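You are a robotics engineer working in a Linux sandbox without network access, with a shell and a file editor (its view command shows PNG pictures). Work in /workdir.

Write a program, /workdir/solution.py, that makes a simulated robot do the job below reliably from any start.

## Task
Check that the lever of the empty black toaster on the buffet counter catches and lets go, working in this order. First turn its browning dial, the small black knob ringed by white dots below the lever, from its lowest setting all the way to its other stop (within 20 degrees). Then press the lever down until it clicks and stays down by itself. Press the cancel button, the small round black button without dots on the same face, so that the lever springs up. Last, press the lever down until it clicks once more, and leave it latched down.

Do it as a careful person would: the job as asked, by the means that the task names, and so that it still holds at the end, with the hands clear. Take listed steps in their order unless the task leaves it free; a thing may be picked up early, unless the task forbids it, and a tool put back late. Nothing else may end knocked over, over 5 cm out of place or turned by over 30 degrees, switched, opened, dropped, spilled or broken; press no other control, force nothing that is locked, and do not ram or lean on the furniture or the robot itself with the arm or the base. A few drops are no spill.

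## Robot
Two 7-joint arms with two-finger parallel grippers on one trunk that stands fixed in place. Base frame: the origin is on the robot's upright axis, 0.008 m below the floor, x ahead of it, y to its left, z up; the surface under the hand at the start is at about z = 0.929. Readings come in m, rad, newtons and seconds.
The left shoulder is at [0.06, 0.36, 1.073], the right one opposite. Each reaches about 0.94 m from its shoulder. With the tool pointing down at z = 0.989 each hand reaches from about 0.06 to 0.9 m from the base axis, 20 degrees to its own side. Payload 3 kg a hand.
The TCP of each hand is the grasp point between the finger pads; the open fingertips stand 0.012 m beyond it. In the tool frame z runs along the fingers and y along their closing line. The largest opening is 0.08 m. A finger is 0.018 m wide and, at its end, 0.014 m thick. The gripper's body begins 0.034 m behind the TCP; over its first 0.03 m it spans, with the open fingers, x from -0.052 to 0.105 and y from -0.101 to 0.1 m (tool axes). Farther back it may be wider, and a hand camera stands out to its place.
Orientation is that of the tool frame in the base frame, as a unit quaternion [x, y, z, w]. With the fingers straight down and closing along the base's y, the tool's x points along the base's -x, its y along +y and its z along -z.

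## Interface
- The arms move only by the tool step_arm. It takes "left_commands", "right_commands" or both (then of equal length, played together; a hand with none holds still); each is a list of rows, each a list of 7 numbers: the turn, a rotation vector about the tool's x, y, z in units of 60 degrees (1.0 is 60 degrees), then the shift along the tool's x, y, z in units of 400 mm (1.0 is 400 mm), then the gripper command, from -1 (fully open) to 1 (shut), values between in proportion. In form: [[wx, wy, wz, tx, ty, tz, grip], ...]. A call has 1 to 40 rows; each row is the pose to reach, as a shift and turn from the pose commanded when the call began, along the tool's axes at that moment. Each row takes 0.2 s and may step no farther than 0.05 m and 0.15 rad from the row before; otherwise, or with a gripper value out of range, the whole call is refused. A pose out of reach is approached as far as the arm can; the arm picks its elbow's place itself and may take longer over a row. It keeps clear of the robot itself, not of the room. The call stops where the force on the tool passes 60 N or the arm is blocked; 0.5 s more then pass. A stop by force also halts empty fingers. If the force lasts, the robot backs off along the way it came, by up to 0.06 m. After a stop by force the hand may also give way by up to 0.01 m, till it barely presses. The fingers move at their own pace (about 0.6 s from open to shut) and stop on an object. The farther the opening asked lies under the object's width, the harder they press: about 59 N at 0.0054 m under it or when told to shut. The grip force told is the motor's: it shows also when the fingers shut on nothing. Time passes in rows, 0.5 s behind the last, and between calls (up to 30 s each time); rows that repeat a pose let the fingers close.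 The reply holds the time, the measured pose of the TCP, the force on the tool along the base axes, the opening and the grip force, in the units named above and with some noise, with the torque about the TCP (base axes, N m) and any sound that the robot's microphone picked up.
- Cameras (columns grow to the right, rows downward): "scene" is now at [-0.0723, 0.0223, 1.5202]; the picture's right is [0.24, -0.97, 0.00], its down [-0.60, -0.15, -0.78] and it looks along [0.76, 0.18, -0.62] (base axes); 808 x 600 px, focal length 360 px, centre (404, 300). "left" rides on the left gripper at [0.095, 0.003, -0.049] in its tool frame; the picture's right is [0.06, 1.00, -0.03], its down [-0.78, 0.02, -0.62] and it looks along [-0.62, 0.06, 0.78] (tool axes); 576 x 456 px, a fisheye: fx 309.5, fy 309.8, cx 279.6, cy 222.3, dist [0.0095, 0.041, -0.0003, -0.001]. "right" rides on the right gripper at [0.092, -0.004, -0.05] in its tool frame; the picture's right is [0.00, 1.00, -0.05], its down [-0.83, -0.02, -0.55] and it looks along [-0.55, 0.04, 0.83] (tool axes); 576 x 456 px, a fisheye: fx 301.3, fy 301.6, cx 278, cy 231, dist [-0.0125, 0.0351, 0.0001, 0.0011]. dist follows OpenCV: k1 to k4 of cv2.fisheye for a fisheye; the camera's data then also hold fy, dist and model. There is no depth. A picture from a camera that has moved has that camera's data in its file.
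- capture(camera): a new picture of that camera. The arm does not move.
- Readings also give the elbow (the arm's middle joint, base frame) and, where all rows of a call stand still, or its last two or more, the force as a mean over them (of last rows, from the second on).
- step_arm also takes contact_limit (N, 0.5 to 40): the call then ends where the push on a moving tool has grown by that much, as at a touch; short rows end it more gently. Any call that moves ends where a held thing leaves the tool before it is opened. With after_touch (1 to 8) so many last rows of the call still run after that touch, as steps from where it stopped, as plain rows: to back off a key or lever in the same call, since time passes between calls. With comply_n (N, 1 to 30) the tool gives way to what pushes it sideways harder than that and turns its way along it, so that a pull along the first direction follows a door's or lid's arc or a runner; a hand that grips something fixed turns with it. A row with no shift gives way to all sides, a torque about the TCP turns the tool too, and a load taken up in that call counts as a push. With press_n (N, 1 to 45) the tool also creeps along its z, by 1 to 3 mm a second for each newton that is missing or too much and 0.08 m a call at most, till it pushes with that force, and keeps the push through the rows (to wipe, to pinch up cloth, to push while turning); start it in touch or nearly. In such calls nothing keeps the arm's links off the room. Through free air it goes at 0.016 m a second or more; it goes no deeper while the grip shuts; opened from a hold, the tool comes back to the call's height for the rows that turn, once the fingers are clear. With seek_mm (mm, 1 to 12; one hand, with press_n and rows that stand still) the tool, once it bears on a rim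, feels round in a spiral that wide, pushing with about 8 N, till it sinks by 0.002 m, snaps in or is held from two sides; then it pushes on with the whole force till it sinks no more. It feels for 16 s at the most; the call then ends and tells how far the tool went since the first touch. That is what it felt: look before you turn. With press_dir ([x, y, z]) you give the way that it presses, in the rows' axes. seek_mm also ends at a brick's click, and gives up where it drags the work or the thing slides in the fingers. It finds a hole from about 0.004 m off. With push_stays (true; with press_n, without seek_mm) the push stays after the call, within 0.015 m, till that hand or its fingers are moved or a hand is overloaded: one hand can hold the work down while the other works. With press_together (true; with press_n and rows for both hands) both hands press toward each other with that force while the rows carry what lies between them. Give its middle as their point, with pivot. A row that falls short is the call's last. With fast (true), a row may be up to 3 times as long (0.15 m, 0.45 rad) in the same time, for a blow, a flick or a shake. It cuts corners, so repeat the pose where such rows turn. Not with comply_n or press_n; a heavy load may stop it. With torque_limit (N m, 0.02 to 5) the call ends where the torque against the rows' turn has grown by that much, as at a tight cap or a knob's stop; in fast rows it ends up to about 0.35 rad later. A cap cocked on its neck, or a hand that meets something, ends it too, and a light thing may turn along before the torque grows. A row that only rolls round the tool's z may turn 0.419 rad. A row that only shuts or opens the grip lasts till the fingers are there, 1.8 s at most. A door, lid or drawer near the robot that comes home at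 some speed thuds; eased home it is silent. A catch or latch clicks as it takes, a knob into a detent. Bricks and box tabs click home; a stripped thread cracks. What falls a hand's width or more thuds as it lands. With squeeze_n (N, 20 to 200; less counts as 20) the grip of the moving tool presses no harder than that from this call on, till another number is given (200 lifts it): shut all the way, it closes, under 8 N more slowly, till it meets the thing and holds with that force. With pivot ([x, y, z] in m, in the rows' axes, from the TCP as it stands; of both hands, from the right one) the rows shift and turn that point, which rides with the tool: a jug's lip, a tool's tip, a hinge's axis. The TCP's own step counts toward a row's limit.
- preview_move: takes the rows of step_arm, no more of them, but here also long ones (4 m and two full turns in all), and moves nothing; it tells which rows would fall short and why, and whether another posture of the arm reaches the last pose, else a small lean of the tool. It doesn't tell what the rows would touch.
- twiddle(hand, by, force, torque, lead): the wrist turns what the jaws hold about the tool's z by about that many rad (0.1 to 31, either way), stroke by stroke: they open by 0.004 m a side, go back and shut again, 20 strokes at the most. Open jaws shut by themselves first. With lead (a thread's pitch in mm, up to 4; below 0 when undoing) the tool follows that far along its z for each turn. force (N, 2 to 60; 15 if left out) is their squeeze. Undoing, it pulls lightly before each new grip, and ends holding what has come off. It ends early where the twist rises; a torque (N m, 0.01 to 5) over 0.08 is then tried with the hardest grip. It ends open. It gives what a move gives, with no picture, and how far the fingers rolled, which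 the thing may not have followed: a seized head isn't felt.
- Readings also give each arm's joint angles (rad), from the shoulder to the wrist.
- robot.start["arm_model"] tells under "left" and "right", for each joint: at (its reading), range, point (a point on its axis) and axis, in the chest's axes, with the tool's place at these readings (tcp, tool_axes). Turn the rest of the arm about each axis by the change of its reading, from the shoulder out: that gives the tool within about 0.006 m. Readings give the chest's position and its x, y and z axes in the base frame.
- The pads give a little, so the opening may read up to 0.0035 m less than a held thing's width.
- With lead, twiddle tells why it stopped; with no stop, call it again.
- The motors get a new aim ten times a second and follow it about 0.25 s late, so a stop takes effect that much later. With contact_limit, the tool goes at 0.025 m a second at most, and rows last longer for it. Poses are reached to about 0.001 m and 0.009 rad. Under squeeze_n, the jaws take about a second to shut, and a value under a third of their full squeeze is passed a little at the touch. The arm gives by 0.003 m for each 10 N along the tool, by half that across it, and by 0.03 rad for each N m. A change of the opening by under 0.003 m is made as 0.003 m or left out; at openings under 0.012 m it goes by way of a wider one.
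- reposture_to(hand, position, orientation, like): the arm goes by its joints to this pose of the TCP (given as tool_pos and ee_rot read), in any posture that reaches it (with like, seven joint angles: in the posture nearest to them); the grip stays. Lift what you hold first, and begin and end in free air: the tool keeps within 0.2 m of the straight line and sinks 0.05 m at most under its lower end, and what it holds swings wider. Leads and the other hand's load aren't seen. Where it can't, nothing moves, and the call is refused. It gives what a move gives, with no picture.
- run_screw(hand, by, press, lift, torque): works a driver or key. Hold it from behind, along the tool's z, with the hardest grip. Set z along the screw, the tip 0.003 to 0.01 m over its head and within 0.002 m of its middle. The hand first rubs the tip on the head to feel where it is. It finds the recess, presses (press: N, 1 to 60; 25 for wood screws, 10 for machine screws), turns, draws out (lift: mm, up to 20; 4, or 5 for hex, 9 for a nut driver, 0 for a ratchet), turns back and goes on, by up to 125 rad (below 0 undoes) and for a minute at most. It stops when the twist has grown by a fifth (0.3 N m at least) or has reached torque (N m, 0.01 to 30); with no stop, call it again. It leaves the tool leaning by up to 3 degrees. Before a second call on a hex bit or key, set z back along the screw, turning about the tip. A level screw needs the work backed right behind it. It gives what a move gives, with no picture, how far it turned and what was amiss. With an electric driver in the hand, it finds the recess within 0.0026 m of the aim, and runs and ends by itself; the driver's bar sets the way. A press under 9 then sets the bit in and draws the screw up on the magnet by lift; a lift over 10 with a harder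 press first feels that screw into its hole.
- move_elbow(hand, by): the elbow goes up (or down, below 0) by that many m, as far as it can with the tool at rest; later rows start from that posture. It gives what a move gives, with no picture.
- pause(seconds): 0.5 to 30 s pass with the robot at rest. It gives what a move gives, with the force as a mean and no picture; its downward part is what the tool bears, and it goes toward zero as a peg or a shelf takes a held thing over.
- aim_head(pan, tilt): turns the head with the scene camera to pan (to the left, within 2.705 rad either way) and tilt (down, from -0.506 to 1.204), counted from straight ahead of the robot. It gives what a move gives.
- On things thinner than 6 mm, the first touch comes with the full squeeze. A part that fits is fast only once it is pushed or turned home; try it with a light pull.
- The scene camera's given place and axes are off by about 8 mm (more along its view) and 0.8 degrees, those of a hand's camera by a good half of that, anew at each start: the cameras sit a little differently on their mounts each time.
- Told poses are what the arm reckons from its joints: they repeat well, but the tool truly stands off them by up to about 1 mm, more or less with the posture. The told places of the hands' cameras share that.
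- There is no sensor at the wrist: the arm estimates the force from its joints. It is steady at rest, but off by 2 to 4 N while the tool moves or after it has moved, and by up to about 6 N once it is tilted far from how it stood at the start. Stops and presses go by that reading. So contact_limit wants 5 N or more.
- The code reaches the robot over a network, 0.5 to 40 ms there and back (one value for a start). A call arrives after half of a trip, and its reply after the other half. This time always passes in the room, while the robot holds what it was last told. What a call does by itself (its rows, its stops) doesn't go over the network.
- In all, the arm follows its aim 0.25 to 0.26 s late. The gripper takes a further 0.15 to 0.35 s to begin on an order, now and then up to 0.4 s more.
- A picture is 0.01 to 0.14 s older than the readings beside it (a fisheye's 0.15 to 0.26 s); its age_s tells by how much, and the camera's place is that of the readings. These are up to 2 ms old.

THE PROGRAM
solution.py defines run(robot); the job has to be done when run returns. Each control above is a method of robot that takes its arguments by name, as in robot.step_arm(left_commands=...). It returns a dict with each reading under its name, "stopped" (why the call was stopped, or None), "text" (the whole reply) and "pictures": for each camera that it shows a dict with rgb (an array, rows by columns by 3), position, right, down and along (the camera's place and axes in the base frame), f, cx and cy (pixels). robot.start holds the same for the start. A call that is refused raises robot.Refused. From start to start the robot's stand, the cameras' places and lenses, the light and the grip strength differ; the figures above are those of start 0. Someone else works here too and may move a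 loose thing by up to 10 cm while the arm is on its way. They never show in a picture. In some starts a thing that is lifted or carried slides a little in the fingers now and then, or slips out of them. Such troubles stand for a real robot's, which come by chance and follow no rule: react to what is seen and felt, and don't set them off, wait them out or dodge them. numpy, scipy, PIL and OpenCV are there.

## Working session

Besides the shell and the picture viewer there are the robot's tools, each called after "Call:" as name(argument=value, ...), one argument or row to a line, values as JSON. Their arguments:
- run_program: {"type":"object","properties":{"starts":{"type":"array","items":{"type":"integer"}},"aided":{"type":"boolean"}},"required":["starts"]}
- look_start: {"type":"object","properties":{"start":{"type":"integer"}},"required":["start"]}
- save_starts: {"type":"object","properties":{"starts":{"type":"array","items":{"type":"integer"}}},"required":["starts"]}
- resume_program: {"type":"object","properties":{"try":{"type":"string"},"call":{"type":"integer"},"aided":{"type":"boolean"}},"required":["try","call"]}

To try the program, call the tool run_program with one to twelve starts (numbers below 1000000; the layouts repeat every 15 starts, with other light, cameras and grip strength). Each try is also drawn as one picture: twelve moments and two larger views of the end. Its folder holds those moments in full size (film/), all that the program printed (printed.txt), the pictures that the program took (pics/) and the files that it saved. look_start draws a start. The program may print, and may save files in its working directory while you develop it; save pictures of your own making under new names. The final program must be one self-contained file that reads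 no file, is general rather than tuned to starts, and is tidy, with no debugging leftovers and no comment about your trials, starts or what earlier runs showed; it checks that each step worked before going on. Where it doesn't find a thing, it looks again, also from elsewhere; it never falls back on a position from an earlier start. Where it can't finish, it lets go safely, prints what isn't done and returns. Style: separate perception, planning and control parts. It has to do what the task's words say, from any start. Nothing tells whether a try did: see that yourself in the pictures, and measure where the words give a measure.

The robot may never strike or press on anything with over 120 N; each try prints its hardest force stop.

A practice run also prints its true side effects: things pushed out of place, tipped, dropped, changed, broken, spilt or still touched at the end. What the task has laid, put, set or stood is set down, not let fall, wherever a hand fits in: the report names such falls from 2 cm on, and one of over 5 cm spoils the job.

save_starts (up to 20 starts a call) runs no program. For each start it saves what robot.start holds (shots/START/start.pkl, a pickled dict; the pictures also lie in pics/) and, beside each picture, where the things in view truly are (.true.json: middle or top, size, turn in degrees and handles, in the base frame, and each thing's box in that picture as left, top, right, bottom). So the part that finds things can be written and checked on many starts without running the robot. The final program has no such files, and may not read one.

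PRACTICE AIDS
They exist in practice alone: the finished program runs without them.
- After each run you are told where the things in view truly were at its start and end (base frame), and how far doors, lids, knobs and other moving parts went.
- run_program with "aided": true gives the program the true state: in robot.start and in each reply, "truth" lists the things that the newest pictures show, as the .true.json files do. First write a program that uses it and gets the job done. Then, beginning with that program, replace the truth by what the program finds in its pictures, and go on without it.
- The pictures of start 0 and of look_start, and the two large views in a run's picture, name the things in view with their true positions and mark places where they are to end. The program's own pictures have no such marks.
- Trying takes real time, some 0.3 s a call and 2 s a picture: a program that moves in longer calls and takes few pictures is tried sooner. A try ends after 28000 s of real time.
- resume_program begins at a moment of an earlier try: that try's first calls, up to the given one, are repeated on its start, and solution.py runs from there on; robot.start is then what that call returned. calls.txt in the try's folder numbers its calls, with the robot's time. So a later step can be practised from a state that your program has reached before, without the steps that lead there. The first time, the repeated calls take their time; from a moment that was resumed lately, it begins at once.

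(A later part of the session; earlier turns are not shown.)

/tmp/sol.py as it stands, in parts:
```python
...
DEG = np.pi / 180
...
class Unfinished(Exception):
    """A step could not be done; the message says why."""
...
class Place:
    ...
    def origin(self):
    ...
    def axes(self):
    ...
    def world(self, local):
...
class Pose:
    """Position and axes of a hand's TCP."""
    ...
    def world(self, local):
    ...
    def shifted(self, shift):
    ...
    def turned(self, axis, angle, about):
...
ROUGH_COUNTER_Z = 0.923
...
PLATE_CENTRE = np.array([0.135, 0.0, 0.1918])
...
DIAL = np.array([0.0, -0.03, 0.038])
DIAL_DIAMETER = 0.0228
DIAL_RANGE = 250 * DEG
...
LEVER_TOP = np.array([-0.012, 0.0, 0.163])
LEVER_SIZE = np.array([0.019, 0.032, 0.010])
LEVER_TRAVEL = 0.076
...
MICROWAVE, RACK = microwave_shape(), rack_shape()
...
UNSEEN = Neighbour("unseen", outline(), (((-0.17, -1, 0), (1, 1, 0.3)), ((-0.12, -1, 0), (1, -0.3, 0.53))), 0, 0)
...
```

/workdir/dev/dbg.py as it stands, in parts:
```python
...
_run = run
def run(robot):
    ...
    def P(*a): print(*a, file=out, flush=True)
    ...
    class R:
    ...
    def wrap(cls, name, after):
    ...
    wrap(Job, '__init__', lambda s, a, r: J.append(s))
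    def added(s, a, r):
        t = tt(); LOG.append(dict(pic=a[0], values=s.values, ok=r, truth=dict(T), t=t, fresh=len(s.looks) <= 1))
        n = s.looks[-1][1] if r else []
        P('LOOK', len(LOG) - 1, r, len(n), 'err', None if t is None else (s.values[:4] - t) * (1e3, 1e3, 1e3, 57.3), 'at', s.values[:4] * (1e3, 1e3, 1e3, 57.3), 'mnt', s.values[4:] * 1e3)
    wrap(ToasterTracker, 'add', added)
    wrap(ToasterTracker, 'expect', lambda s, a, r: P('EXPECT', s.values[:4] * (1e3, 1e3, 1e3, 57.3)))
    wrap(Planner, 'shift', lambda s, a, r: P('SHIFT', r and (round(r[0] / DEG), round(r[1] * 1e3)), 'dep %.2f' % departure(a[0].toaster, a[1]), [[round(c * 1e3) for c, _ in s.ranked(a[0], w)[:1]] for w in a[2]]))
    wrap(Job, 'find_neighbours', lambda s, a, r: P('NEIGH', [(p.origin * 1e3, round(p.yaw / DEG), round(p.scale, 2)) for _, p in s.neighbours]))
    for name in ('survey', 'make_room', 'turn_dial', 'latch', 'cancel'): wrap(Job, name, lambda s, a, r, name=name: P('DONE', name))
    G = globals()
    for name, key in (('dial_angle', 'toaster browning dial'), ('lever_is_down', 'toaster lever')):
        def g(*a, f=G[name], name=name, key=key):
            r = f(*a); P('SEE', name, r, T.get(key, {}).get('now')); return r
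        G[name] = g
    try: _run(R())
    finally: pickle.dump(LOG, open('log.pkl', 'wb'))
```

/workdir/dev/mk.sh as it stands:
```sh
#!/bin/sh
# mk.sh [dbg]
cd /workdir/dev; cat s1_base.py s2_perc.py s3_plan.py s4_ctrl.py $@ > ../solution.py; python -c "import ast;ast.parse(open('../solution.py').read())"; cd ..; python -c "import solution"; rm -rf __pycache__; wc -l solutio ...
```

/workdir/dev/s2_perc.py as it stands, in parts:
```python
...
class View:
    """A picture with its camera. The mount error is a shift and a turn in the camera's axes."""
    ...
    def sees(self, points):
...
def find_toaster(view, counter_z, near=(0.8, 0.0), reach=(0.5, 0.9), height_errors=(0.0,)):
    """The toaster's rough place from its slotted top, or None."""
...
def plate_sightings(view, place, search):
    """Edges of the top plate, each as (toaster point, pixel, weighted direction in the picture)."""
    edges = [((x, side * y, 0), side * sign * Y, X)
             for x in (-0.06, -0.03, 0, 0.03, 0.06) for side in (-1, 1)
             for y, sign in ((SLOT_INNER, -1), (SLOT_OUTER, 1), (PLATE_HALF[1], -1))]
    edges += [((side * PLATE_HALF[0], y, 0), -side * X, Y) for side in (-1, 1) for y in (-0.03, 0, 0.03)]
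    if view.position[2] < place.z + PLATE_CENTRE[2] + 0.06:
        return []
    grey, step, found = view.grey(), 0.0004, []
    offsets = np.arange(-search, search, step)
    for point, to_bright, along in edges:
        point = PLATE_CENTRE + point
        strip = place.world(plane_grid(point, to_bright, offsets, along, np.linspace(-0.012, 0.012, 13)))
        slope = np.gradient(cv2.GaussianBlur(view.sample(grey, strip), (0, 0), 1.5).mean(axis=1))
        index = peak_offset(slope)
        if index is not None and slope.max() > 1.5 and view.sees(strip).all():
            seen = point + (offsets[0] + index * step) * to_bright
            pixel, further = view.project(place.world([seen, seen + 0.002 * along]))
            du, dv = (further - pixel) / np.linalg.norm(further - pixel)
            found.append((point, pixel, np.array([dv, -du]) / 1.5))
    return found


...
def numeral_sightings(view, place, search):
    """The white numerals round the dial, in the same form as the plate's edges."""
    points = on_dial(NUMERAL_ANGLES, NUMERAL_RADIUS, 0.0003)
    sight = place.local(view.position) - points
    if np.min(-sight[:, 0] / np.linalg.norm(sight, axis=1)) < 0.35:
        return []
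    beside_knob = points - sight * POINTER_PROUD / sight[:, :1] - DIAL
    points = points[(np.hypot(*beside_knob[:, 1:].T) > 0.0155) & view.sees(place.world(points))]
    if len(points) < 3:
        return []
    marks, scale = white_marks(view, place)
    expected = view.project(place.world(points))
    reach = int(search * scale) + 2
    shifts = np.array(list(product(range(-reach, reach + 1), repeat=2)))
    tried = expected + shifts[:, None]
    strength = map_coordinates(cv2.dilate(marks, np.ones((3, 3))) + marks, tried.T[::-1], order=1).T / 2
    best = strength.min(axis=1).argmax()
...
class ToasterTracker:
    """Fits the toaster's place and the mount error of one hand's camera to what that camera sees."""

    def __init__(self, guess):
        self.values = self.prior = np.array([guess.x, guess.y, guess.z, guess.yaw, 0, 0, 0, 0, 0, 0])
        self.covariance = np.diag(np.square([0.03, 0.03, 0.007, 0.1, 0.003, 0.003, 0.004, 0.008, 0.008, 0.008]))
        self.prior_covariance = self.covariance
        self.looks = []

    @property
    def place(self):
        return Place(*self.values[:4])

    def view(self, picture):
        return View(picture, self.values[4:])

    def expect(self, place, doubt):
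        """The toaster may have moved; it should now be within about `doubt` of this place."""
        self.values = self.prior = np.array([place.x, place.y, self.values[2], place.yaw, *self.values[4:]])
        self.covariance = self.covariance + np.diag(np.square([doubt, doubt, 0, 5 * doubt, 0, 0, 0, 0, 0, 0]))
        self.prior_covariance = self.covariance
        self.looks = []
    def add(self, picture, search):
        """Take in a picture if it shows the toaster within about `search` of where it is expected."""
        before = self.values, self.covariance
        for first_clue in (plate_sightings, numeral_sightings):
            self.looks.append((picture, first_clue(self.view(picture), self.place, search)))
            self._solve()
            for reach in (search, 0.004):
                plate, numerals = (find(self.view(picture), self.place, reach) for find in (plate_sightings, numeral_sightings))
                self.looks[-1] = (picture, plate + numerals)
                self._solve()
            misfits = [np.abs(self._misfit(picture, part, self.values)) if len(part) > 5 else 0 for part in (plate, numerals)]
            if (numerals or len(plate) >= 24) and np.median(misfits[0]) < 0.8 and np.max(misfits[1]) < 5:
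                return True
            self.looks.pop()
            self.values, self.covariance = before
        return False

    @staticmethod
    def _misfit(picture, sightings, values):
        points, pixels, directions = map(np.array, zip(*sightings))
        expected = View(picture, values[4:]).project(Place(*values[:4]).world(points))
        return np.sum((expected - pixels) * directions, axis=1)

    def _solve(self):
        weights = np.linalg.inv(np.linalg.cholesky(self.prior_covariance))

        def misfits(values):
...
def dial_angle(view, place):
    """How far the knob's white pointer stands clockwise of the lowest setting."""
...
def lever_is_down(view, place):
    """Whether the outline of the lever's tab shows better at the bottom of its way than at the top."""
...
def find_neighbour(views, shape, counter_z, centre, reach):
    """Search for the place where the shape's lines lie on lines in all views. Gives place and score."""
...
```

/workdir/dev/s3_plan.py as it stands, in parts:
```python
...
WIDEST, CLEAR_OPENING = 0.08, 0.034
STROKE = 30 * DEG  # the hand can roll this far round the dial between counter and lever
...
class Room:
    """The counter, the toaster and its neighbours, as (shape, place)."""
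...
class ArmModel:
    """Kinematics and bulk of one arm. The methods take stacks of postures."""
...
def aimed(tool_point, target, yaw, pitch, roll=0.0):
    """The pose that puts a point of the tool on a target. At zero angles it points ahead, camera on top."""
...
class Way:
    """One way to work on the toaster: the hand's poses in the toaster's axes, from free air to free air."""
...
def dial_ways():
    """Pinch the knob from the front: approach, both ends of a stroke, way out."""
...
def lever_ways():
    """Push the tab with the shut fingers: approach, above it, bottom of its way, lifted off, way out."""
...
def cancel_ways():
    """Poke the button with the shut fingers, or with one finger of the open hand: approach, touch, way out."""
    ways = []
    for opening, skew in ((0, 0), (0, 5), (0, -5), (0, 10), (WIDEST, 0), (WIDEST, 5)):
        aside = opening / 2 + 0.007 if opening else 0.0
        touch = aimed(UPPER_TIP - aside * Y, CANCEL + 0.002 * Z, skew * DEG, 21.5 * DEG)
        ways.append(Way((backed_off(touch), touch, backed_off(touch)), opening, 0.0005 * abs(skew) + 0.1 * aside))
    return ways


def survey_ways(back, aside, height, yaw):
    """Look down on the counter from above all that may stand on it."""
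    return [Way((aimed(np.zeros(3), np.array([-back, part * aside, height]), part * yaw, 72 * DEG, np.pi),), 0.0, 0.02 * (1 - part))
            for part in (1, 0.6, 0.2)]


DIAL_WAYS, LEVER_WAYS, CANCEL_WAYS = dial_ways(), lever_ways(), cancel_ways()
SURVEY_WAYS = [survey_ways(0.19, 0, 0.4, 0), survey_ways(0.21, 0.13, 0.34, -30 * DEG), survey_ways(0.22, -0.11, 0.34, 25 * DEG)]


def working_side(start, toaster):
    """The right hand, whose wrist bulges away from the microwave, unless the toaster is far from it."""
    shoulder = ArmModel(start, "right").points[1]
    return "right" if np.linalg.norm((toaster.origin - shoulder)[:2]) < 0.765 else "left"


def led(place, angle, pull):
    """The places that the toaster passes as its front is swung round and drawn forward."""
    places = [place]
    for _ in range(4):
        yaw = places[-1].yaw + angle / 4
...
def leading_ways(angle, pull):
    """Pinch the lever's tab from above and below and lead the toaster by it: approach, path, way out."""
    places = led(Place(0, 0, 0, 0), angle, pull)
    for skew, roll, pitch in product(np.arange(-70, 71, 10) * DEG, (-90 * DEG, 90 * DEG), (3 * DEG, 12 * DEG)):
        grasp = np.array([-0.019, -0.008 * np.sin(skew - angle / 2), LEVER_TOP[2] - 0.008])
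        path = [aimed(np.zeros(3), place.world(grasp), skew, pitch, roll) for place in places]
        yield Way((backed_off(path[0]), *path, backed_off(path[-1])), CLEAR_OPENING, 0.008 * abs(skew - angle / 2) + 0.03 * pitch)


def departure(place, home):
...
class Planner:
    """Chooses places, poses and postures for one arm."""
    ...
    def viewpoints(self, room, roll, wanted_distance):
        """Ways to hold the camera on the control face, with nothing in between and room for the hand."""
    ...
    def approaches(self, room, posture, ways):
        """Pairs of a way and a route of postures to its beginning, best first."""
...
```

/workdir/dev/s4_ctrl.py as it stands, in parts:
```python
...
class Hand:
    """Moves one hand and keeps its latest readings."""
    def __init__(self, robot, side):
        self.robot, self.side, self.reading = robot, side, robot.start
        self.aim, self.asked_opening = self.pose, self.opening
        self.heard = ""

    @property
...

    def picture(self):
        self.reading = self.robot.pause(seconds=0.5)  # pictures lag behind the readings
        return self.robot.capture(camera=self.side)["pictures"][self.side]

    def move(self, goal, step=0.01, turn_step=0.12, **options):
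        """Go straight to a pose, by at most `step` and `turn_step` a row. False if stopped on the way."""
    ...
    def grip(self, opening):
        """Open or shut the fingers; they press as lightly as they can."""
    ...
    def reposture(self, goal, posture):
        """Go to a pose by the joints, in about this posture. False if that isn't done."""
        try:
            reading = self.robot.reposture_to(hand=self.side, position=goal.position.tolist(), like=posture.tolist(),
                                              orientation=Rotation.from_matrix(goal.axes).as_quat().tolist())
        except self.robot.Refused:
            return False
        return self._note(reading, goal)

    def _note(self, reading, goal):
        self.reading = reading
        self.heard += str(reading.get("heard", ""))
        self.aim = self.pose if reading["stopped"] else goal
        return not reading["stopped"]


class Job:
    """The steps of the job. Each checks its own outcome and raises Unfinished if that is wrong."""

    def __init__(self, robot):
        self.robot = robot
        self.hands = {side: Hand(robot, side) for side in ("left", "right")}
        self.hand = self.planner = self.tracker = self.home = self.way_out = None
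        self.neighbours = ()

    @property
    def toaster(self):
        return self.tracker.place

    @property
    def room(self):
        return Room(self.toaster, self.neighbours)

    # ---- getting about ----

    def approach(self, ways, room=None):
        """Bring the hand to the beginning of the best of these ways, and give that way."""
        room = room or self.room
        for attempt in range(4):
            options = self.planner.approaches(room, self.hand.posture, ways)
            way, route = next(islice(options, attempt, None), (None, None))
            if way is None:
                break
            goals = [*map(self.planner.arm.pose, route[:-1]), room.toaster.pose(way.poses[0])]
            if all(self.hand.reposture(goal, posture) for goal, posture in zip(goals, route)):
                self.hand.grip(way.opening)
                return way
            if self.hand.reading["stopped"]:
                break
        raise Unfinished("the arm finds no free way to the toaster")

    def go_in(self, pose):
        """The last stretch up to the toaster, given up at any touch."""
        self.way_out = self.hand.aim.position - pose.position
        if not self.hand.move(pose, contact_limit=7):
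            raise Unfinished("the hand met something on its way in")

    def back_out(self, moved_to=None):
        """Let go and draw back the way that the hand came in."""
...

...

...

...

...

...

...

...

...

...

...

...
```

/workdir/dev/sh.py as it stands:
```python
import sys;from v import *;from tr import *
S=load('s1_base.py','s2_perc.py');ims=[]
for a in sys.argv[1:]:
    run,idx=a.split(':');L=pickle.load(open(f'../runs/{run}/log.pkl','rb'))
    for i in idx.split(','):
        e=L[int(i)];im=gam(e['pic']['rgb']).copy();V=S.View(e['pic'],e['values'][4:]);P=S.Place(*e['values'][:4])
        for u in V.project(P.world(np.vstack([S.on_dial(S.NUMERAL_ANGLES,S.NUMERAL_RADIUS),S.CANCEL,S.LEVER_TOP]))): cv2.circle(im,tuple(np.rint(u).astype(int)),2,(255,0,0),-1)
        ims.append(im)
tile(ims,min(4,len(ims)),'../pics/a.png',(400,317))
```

```bash
cd /workdir/runs; grep -v '^   ' 011_start0/o.txt | tail -n +8 | cut -c1-100; grep -v '^   ' 011_start13/o.txt | tail -n +8| cut -c1-100;  sed -n '/SEE dial/,$p' 011_start7/o.txt | grep -v -e squeeze -e paus -e EXPECT | sed -e 's/q \[[^]]*\]//' -e 's/mnt.*//' -e 's/  */ /g' | cut -c1-170 | head -n 52
```

```text
LOOK 6 True 8 err [-0.4  -1.27  0.56 -0.  ] at [806.4  336.56 928.56  21.92] mnt [-1.82  1.31  5.05 
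NEIGH [(array([720.39, 206.03, 928.56]), 2, np.float64(1.0)), (array([787.7 , 615.41, 928.56]), 13, 
DONE survey
SHIFT (-12, 20) dep 0.00 [[], [2], [5]]
EXPECT [772.29 383.35 928.56   9.92]
LOOK 7 True 17 err [-1.02 -1.36  0.56 -0.07] at [772.68 380.97 928.56  12.05] mnt [-1.82  1.33  4.97
LOOK 8 True 8 err [-1.09 -1.31  0.58 -0.14] at [772.61 381.02 928.58  11.99] mnt [-1.78  1.19  5.14 
SHIFT (-2, 10) dep 0.70 [[20], [5], [0]]
EXPECT [761.06 388.02 928.58   9.99]
LOOK 9 False 0 err [-2.31  0.56  0.58 -0.82] at [761.06 388.02 928.58   9.99] mnt [-1.78  1.19  5.14
LOOK 6 True 34 err [-0.53 -0.49 -0.92 -0.05] at [685.68 156.67 915.08 -47.83] mnt [-2.4  -1.48 -6.03
NEIGH [(array([ 595.95, -137.54,  915.08]), 5, np.float64(1.01)), (array([687.18, 308.75, 915.08]), 
DONE survey
SHIFT (38, 10) dep 0.00 [[], [], []]
EXPECT [595.47  13.08 915.08  -9.83]
LOOK 7 True 41 err [-0.35 -0.48 -0.91  0.11] at [596.13  14.02 915.09 -10.42] mnt [-2.38 -1.5  -6.14
LOOK 8 True 8 err [-0.34 -0.49 -0.92  0.1 ] at [596.14  14.   915.08 -10.43] mnt [-2.42 -1.48 -6.04 
SHIFT (0, 0) dep 1.64 [[0], [0], [0]]
DONE make_room
LOOK 9 True 8 err [-0.33 -0.49 -0.92  0.1 ] at [596.16  14.   915.08 -10.43] mnt [-2.44 -1.46 -5.94 
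SEE dial_angle 0.017453292519943295 0.0
EXPECT [596.16  14.   915.08 -10.43]
LOOK 10 True 8 err [-0.53 -0.42 -0.91  0.11] at [595.95  14.08 915.09 -10.42] mnt [-2.44 -1.41 -5.76
EXPECT [595.95  14.08 915.09 -10.42]
LOOK 11 True 8 err [-0.83  0.48 -0.89  0.36] at [595.65  13.97 915.11 -10.17] mnt [-2.44 -1.4  -5.72
SEE dial_angle 1.2740903539558606 76.6
EXPECT [595.65  13.97 915.11 -10.17]
LOOK 12 True 8 err [-0.65  0.32 -0.89  0.24] at [595.83  13.82 915.11 -10.29] mnt [-2.45 -1.38 -5.61
EXPECT [595.83  13.82 915.11 -10.29]
LOOK 13 True 8 err [-0.16  0.13 -0.87 -0.05] at [596.32  13.62 915.13 -10.58] mnt [-2.44 -1.38 -5.59
SEE dial_angle 2.5656340004316642 150.0
EXPECT [596.32  13.62 915.13 -10.58]
LOOK 14 True 8 err [-0.68  0.26 -0.85 -0.08] at [595.8   13.76 915.15 -10.61] mnt [-2.44 -1.37 -5.54
EXPECT [595.8   13.76 915.15 -10.61]
LOOK 15 True 8 err [-0.22  0.17 -0.83 -0.05] at [596.26  13.66 915.17 -10.58] mnt [-2.43 -1.38 -5.54
SEE dial_angle 4.328416544945937 249.8
DONE turn_dial
EXPECT [596.26  13.66 915.17 -10.58]
LOOK 16 True 8 err [-0.43  0.36 -0.82  0.18] at [596.05  13.86 915.18 -10.35] mnt [-2.43 -1.36 -5.5 
SEE lever_is_down True 0.0754
DONE latch
EXPECT [596.05  13.86 915.18 -10.35]
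LOOK 17 False 0 err [-0.43  0.36 -0.82  0.18] at [596.05  13.86 915.18 -10.35] mnt [-2.43 -1.36 -5.5
SEE dial_angle 0.03490658503988659 0.0
 repo 67.4 [603.8 -22.9 968.7] F [-1.4 -1.1 1.8] M [-0.02 0.35 0.26] 0.034 
LOOK 8 True 8 err [ 0.21 -0.38 -2.17 -0.14] at [649.25 8.6 914.83 1.69] 
 step 70.3 {'contact_limit': 7} [633.2 -20.6 957.3] F [-1.6 -2. 1.8] M [-0.05 0.24 0.29] 0.034 
 step 71.1 [633. -20.6 957.3] F [-1.7 -2.1 1.8] M [-0.05 0.26 0.3 ] 0.034 
 step 74.9 {'torque_limit': 0.15} [633. -22.4 957.5] F [-2.5 -0.5 0.5] M [0.04 0.19 0.26] 0.0228 
 step 77.6 [632.9 -20.4 957.6] F [-0.4 -2.5 2.5] M [0.26 0.3 0.39] 0.0337 
 step 82.3 {'torque_limit': 0.15} [633. -22.5 957.8] F [-0.4 -1.6 0.8] M [-0.1 0.33 0.15] 0.0228 stopped in row 11 (right hand): the torque grew by the amount asked; the 
 step 84.5 [603.3 -24.5 968.5] F [ 0.1 -2.4 1.3] M [0.1 0.39 0.44] 0.034 
 repo 85.8 [ 544.5 -3.1 1026.3] F [-0.1 -3.3 0.7] M [0.07 0.24 0.37] 0.034 
LOOK 9 True 8 err [ 0.41 0.46 -2.15 -0.08] at [649.58 8.45 914.85 1.5 ] 
SEE dial_angle 0.8552113334772214 49.5
 repo 88.0 [604.2 -22.1 968.7] F [-1. -2.3 1.9] M [0.01 0.3 0.31] 0.034 
LOOK 10 True 8 err [ 0.21 0.43 -2.13 0.02] at [649.38 8.42 914.87 1.6 ] 
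 step 90.9 {'contact_limit': 7} [634. -21.5 957.4] F [-1.7 -1.5 1.6] M [0.08 0.26 0.08] 0.034 
 step 91.7 [633.6 -21.4 957.5] F [-1.7 -1.4 1.6] M [0.06 0.24 0.04] 0.034 
 step 95.9 {'torque_limit': 0.2} [633.4 -23. 957.6] F [-1.2 0. 1.2] M [-0.14 0.23 0.25] 0.0228 
 step 98.4 [633.3 -20.8 958.1] F [-0.2 -2. 1.2] M [0.12 0.37 0.25] 0.034 
 step 102.7 {'torque_limit': 0.2} [633.2 -22.7 958. ] F [-2.5 -3.1 2.8] M [0.1 0.46 0.15] 0.0228 click
 step 105.3 [633.2 -20.4 957.9] F [-0.3 -2.7 1.3] M [0.21 0.22 0.33] 0.034 
 step 109.2 {'torque_limit': 0.2} [633.1 -22.9 957.9] F [-0.3 0.4 1.3] M [0.08 0.28 0.33] 0.0228 
 step 111.6 [633.6 -20.8 957.6] F [-0.3 -3.2 1.5] M [0.12 0.33 0.37] 0.0337 
 step 115.5 {'torque_limit': 0.2} [633.4 -22.6 957.8] F [0.1 1.7 0.7] M [0.05 0.17 0.05] 0.0228 click
 step 118.2 [633.9 -21.2 958.1] F [-0.4 -2. 0.9] M [0.12 0.14 0.25] 0.034 
 step 122.0 {'torque_limit': 0.2} [633.5 -23. 958. ] F [-1.3 -0.9 1.8] M [-0.05 0.26 0.2 ] 0.0228 click
 step 124.5 [633.8 -20.8 957.6] F [-1.3 -2.7 1.5] M [0.14 0.36 0.39] 0.0337 
 step 128.9 {'torque_limit': 0.2} [633.3 -22.6 958. ] F [-0.5 2.1 1.4] M [0.03 0.21 0.11] 0.0228 
 step 131.6 [633.9 -21.1 957.8] F [ 1. -2. 1.3] M [0. 0.25 0.33] 0.0337 
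 step 135.6 {'torque_limit': 0.2} [632.6 -22.5 957.5] F [-0.9 -0.8 1.2] M [0.2 0.21 0.32] 0.0228 stopped in row 11 (right hand): the torque grew by the amount asked; the 
 step 137.9 [602.6 -24.6 968.9] F [ 1. -2.7 1.2] M [0.17 0.25 0.4 ] 0.0337 
 repo 139.2 [ 544.9 -2.9 1026.1] F [-0.2 -2.7 0.8] M [0.16 0.19 0.29] 0.0337 
LOOK 11 True 8 err [ 0.31 0.45 -2.11 0.07] at [649.48 8.44 914.89 1.66] 
SEE dial_angle 4.328416544945937 249.9
DONE turn_dial
 repo 141.8 [ 601.3 6.9 1107.5] F [-1.7 -2.1 1. ] M [-0.01 0.19 0.22] 0.0337 
 step 144.8 {'contact_limit': 7} [ 631.6 8. 1101.7] F [-1.8 -1.9 1.3] M [-0.03 0.21 0.25] 0.0 
 step 148.9 {'contact_limit': 35} [ 631.9 8.6 1014.4] F [-0.7 -1.9 8.5] M [0. 0.32 0.38] 0.0 
 step 149.8 [ 631.6 7.7 1027.7] F [-0.5 -2.2 -0.2] M [-0.01 0.2 0.34] 0.0 
 step 151.3 [ 600. 7.2 1034.6] F [-1.4 -1.7 1.8] M [0.08 0.24 0.27] 0.0 
 repo 152.5 [ 545.2 -3.7 1025.8] F [ 0.8 -1.3 1.2] M [0.13 0.42 0.17] 0.0 
LOOK 12 True 8 err [ 0.4 0.44 -2.1 -0.16] at [649.57 8.43 914.9 1.42] 
SEE lever_is_down True 0.0754
DONE latch
 repo 156.2 [600.3 37.7 962. ] F [-0.4 -2.6 2.1] M [0.1 0.23 0.38] 0.034 
LOOK 13 True 8 err [ 0.11 0.22 -2.08 -0.04] at [649.28 8.21 914.92 1.54] 
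 step 160.1 {'contact_limit': 7} [627.3 37.8 950.3] F [-1.3 -1.3 0.7] M [0.11 0.13 0.35] 0.0 
 step 160.8 [629.3 38.4 950.5] F [-4.1 -2.5 1.1] M [0.11 0.16 0.38] 0.0 
 step 161.5 [630.1 38.2 950.3] F [-5.3 -2.1 1.8] M [0.04 0.15 0.22] 0.0 pop, click
 step 162.7 [605.7 37. 962.5] F [ 0.1 -2.3 0.7] M [0.17 0.24 0.36] 0.0 
 repo 164.2 [ 545.2 -3.4 1025.6] F [ 0.6 -2. -0.2] M [0.19 0.2 0.19] 0.0 
LOOK 14 True 8 err [ 0.25 -0.49 -2.07 -0.06] at [649.42 8.5 914.93 1.52] 
SEE lever_is_down False -0.0
```

```bash
cd /workdir/dev; python sh.py 011_start0:-2,-1 011_start13:-2,-1
```

```text
(no output)
```

View /workdir/pics/a.png

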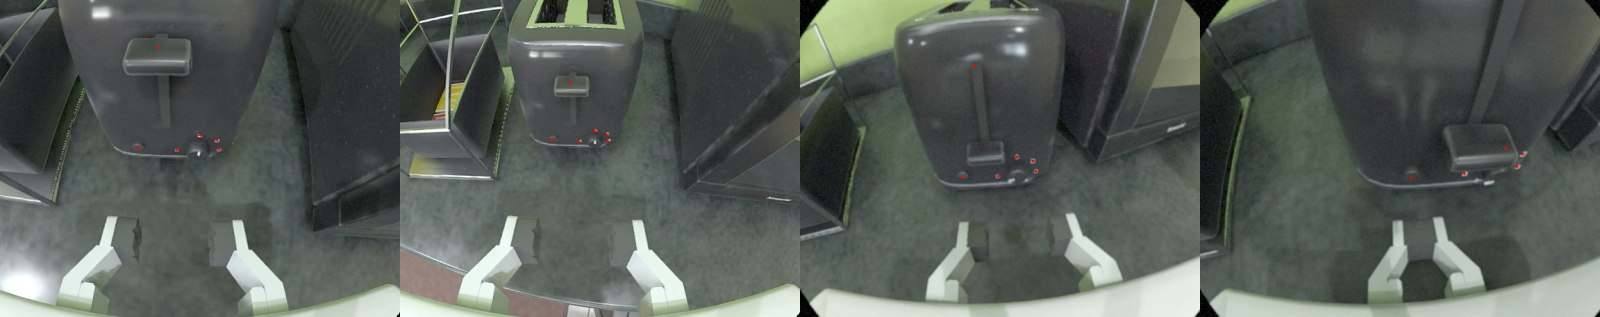

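```bash
cd /workdir/dev; python - <<'E'
s=open('s2_perc.py').read()
a=s.index('        before = self.values, self.covariance');b=s.index('    @staticmethod\n    def _misfit')
s=s[:a]+'''        before = self.values, self.covariance
        for finders in ((plate_sightings, numeral_sightings), (numeral_sightings, plate_sightings), (numeral_sightings,)):
            self.looks.append(None)
            for used, reach in ((finders[:1], search), (finders, search), (finders, 0.004)):
                found = {find: find(self.view(picture), self.place, reach) for find in used}
                self.looks[-1] = (picture, sum(found.values(), []))
                self._solve()
            if self._agrees(picture, found.get(plate_sightings, []), found[numeral_sightings]):
                return True
            self.looks.pop()
            self.values, self.covariance = before
        return False

    def _agrees(self, picture, plate, numerals):
        if plate and np.median(np.abs(self._misfit(picture, plate, self.values))) > 0.8:
            return False
        return np.abs(self._misfit(picture, numerals, self.values)).max() < 5 if numerals else len(plate) >= 24

'''+s[b:]
s=s.replace("PLATE_CENTRE[2] + 0.06:","PLATE_CENTRE[2] + 0.1:")
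s=s.replace('''    points = points[(np.hypot(*beside_knob[:, 1:].T) > 0.0155) & view.sees(place.world(points))]
''','''    beside_tab = points + sight * (LEVER_TOP[2] - LEVER_TRAVEL - LEVER_SIZE[2] - points[:, 2:]) / sight[:, 2:]
    hidden = (np.hypot(*beside_knob[:, 1:].T) < 0.0155) | np.all(np.abs(beside_tab[:, :2]) < (0.024, 0.021), axis=1)
    points = points[~hidden & view.sees(place.world(points))]
''')
open('s2_perc.py','w').write(s)

s=open('s3_plan.py').read()
s=s.replace("CANCEL + 0.002 * Z, skew * DEG, 21.5 * DEG","CANCEL + 0.003 * Z, skew * DEG, 22.3 * DEG")
a=s.index('def survey_ways');b=s.index('def working_side')
s=s[:a]+'''DIAL_WAYS, LEVER_WAYS, CANCEL_WAYS = dial_ways(), lever_ways(), cancel_ways()


def survey_ways(toaster, side):
    """Look down from above all that may stand on the counter: from the left (1), the right (-1) or between."""
    ways = []
    for part, back in product((1, 0.6, 0.2), (0.2, 0.24)):
        aside = part * side
        pose = aimed(np.zeros(3), np.array([-back, 0.12 * aside, 0.4 - 0.06 * abs(side)]), -0.5 * aside, 72 * DEG, np.pi)
        ways.append(Way((pose.turned(Z, -toaster.yaw, np.zeros(3)),), 0.0, 0.02 * (1 - part) + 0.1 * back))
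    return ways


'''+s[b:]
s=s.replace('''        path = [aimed(np.zeros(3), place.world(grasp), skew, pitch, roll) for place in places]
''','''        path = [aimed(np.zeros(3), place.world(grasp), skew, pitch, roll) for place in places]
        last_step = path[-1].position - path[-2].position
        path[-1] = path[-1].shifted(0.003 * last_step / np.linalg.norm(last_step))  # the arm gives by this much
''')
open('s3_plan.py','w').write(s)

s=open('s4_ctrl.py').read()
a=s.index('class Job:')
s=s[:a]+'''class Job:
    """The steps of the job. Each checks its own outcome and raises Unfinished if that is wrong."""

    def __init__(self, robot):
        self.robot = robot
        self.hand = self.planner = self.tracker = None
        self.neighbours = ()
        self.home = None  # where the toaster stood before the robot moved it
        self.way_out = None  # the shift that takes the hand back to free air

    @property
    def toaster(self):
        return self.tracker.place

    @property
    def room(self):
        return Room(self.toaster, self.neighbours)

    # ---- getting about ----

    def approach(self, ways, room=None):
        """Bring the hand to the beginning of the best of these ways, and give that way."""
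        room = room or self.room
        for passed_over in (0, 1, 4, 9):
            options = self.planner.approaches(room, self.hand.posture, ways)
            way, route = next(islice(options, passed_over, None), (None, None))
            if way is None:
                break
            goals = [*map(self.planner.arm.pose, route[:-1]), room.toaster.pose(way.poses[0])]
            if all(self.hand.reposture(goal, posture) for goal, posture in zip(goals, route)):
                self.hand.grip(way.opening)
                return way
        raise Unfinished("the arm finds no free way to the toaster")

    def go_in(self, pose):
        """The last stretch up to the toaster, given up at any touch."""
        self.way_out = self.hand.aim.position - pose.position
        if not self.hand.move(pose, contact_limit=7):
            raise Unfinished("the hand met something on its way in")

    def back_out(self):
        """Let go and draw back the way that the hand came in."""
        if self.way_out is not None:
            if self.hand.opening > self.hand.asked_opening + 0.003:
                self.hand.grip(CLEAR_OPENING)
            self.hand.move(self.hand.aim.shifted(self.way_out))
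            self.tracker.expect(self.toaster, 0.002)
            self.way_out = None

    def withdraw(self):
        self.approach(self.planner.viewpoints(self.room, 0.0, 0.33))

    # ---- looking ----

    def spot_toaster(self):
        """Find the toaster with the head's camera, the hands drawn out of its view."""
        for side, y in (("left", 0.58), ("right", -0.58)):
            hand = Hand(self.robot, side)
            hand.move(Pose(np.array([0.3, y, 1.37]), hand.aim.axes), step=0.04)
        for pan, tilt in ((0.05, 0.55), (0.35, 0.45), (-0.3, 0.45), (0.8, 0.55), (-0.8, 0.55)):
            self.robot.aim_head(pan=pan, tilt=tilt)
            view = View(self.robot.capture(camera="scene")["pictures"]["scene"])
            place = find_toaster(view, ROUGH_COUNTER_Z, height_errors=(-0.025, 0, 0.025))
            if place:
                return place
        raise Unfinished("the toaster is nowhere to be seen")

    def overlook(self, place):
        """Take pictures of the toaster from above, starting from its rough place. Gives tracker and pictures."""
        pictures, tracker = [], None
        for side in (0, 1, -1) * 2:
            self.approach(survey_ways(place, side), Room(place, ((UNSEEN, replace(place, yaw=0.0)),)))
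            picture = self.hand.picture()
            if tracker is None:
                found = find_toaster(View(picture), place.z, place.world(PLATE_CENTRE)[:2], (0.3, 0.3))
                tracker = found and ToasterTracker(found)
            if tracker and tracker.add(picture, 0.012):
                pictures, place = [*pictures, picture], tracker.place
            else:
                pictures, tracker = [], None
            if len(pictures) == 3:
                return tracker, pictures
        raise Unfinished("the hand's camera doesn't find the toaster")

    def survey(self):
        """Find the toaster and its neighbours afresh, and how the working hand's camera sits."""
        if self.tracker:
            self.approach(survey_ways(self.toaster, 0))
            self.tracker = None
        place = self.spot_toaster()
        self.hand = Hand(self.robot, working_side(self.robot.start, place))
        self.planner = Planner(ArmModel(self.robot.start, self.hand.side))
        self.tracker, pictures = self.overlook(place)
        self.neighbours = find_neighbours([*map(self.tracker.view, pictures)], self.toaster)
        for roll, distance in ((0, 0.28), (-55 * DEG, 0.18), (55 * DEG, 0.18), (0, 0.18)):
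            pictures.append(self.look(roll, distance, 0.012).picture)
        self.neighbours = find_neighbours([*map(self.tracker.view, pictures)], self.toaster)

    def look(self, roll=0.0, distance=0.18, search=0.008):
        """Look at the control face, if need be from a second place, and note where the toaster is."""
        for farther in (0, 0.05):
            self.approach(self.planner.viewpoints(self.room, roll, distance + farther))
            picture = self.hand.picture()
            if self.tracker.add(picture, search):
                return self.tracker.view(picture)
            self.tracker.expect(self.toaster, search)
        raise Unfinished("the toaster is not where it was")

    # ---- working ----

    def make_room(self, tasks, farthest):
        """See that the hand has room for the tasks, with the toaster no farther out of place than given."""
        for tries_left in (3, 2, 1, 0):
            shift = self.planner.shift(self.room, self.home or self.toaster, tasks, farthest)
            if shift is not None and not any(shift):
                return
            if shift is None or not tries_left or lever_is_down(self.look(), self.toaster):
                raise Unfinished("the toaster can't be placed so that the hand has room")
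            self.lead_toaster(*shift)
            self.look(distance=0.28, search=0.012)

    def lead_toaster(self, angle, pull):
        """Pinch the raised lever's tab and slide the toaster along by it."""
        way = self.approach(list(leading_ways(angle, pull)))
        grasp, *path = (self.toaster.pose(pose) for pose in way.poses[1:-1])
        self.home = self.home or self.toaster
        self.go_in(grasp)
        self.hand.grip(0)
        for pose, place in zip(path, led(self.toaster, angle, pull)[1:]):
            if abs(self.hand.opening - LEVER_SIZE[2]) > 0.006:
                raise Unfinished("the fingers don't hold the lever's tab")
            if not self.hand.move(pose, contact_limit=20):
                raise Unfinished("the toaster doesn't slide")
            self.tracker.expect(place, 0.005)
        self.back_out()

    def turn_dial(self):
        """Turn the knob clockwise till its pointer is seen at the far stop."""
        for tries_left in (3, 2, 1, 0):
            missing = DIAL_RANGE - dial_angle(self.look(), self.toaster)
            if missing < 8 * DEG:
                return
            if not tries_left:
                raise Unfinished("the dial doesn't go to its stop")
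            self.make_room((DIAL_WAYS, CANCEL_WAYS, LEVER_WAYS), 2.4)
            self.twist_knob(missing + 6 * DEG)

    def twist_knob(self, angle):
        """Turn the knob by an angle in short strokes. At its stop the light pinch slips."""
        first = self.toaster.pose(self.approach(DIAL_WAYS).poses[1])
        strokes = int(np.ceil(angle / STROKE))
        last = first.turned(self.toaster.axes[:, 0], angle / strokes, self.toaster.world(DIAL))
        self.go_in(first)
        for _ in range(strokes):
            self.hand.grip(CLEAR_OPENING)
            self.hand.move(first)
            self.hand.grip(0)
            holds = abs(self.hand.opening - DIAL_DIAMETER) < 0.005
            if not (holds and self.hand.move(last, turn_step=0.05, torque_limit=0.6)):
                break
        self.back_out()

    def latch(self):
        """Press the lever all the way down till it is seen to stay there."""
        for extra in (0.002, 0.005, 0.008, None):
            if lever_is_down(self.look(), self.toaster):
                return
            if extra is None:
                raise Unfinished("the lever doesn't stay down")
            above, bottom, lifted = (self.toaster.pose(pose) for pose in self.approach(LEVER_WAYS).poses[1:4])
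            self.go_in(above)
            if self.hand.move(bottom.shifted(-extra * Z), contact_limit=40):
                self.hand.move(lifted)
            else:
                self.hand.move(above)
            self.back_out()

    def cancel(self):
        """Press the cancel button bit by bit till the lever pops, and see that it is up."""
        self.latch()
        for deepest in (0.005, 0.007, 0.009):
            touch, inward = self.toaster.pose(self.approach(CANCEL_WAYS).poses[1]), self.toaster.axes[:, 0]
            self.go_in(touch.shifted(-0.003 * inward))
            for depth in np.arange(0.001, deepest, 0.001):
                if not self.hand.move(touch.shifted(depth * inward)) or "pop" in self.hand.heard:
                    break
            self.back_out()
            if not lever_is_down(self.look(), self.toaster):
                return
        raise Unfinished("the lever doesn't spring up")

    def put_back(self):
        self.make_room((LEVER_WAYS,), 0.8)


def run(robot):
    job = Job(robot)
    steps = [("turn the dial to its stop", job.turn_dial),
             ("latch the lever", job.latch),
             ("release it with the cancel button", job.cancel),
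             ("leave the toaster in its place", job.put_back),
             ("latch the lever again", job.latch),
             ("withdraw the hand", job.withdraw)]
    for _ in range(4):
        try:
            job.survey()
            while steps:
                steps[0][1]()
                del steps[0]
            print("Done: the dial is at its stop and the lever latched, let go and latched again.")
            return
        except (Unfinished, robot.Refused) as trouble:
            print(f"Interrupted: {trouble}.")
            job.back_out()
    print("Not done: " + "; ".join(name for name, _ in steps) + ".")
'''
s=s.replace('''        self.robot, self.side, self.reading = robot, side, robot.start
        self.aim, self.asked_opening = self.pose, self.opening
        self.heard = ""
''','''        self.robot, self.side, self.reading = robot, side, robot.pause(seconds=0.5)
        self.aim, self.asked_opening = self.pose, self.opening
''')
s=s.replace('''        self.heard += str(reading.get("heard", ""))
''','')
s=s.replace('''    def picture(self):''','''    @property
    def heard(self):
        return str(self.reading.get("heard", ""))

    def picture(self):''')
s=s.replace('''            return False
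        return self._note(reading, goal)
''','''            return False
        if not self._note(reading, goal):
            raise Unfinished("the arm was stopped on its way")
        return True
''').replace("False if that isn't done.","False if the arm refuses.")
open('s4_ctrl.py','w').write(s)
s=open('s2_perc.py').read()
s=s.rstrip('\n')+'''


def find_neighbours(views, toaster):
    """The things to the right and the left of the toaster, as (shape, place), as far as they are there."""
    found = [(shape, *find_neighbour(views, shape, toaster.z, toaster.origin[:2] + offset, (0.18, 0.2)))
             for shape, offset in ((MICROWAVE, (-0.07, -0.22)), (RACK, (0, 0.28)))]
    return tuple((shape, place) for shape, place, score in found if score > 0.04)

'''
open('s2_perc.py','w').write(s)
s=open('dbg.py').read()
a=s.index("    wrap(Job, 'find_neighbours'");b=s.index("    for name in ('survey'")
s=s[:a]+s[b:]
s=s.replace("    try: _run(R())","""    fn = find_neighbour
    def g2(*a):
        p, sc = fn(*a); P('NEIGH', p.origin * 1e3, round(p.yaw / DEG), '%.2f score %.3f' % (p.scale, sc)); return p, sc
    G['find_neighbour'] = g2
    try: _run(R())""")
open('dbg.py','w').write(s)
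E
./mk.sh dbg.py; cat > rep.py <<'E'
import sys,glob,re,pickle,numpy as np
for d in sorted(glob.glob(f'/workdir/runs/{sys.argv[1]}_start*'),key=lambda d:int(d.split('start')[1])):
    L=open(d+'/o.txt').read().split('\n');o=[]
    for l in L:
        if l.startswith('SHIFT'): o.append(re.sub(r' |\[\[.*','',l[5:]).replace('dep',''))
        elif l.startswith('SEE dial'): a=l.split();o.append('D%d/%s'%(round(float(a[2])*57.3),a[3]))
        elif l.startswith('SEE lever'): a=l.split();o.append(('v' if a[2]=='True' else '^')+('' if a[3]=='None' or (a[2]=='True')==(float(a[3])>.03) else 'WRONG'))
        elif l.startswith('LOOK') and 'False' in l: o.append('LOST'+l.split()[1])
        elif l.startswith('REFUSED'): o.append('REF')
        elif 'stopped' in l: o.append('STOP')
        elif 'pop' in l: o.append('pop')
    E=[np.array(re.search(r'err \[(.*?)\]',l).group(1).split(),float) for l in L if l.startswith('LOOK') and 'err [' in l][6:]
    F=[np.linalg.norm(np.array(re.search(r'F \[(.*?)\]',l).group(1).split(),float)) for l in L if ' F [' in l]
    sc=[float(l.split()[-1]) for l in L if l.startswith('NEIGH')]
    print(d.split('start')[1],' '.join(o),'| F%.0f'%max(F),'sc%.2f'%min(sc or [0]),np.abs(E).max(0).round(1) if E else '')
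E
```

```text
1133 solution.py
```

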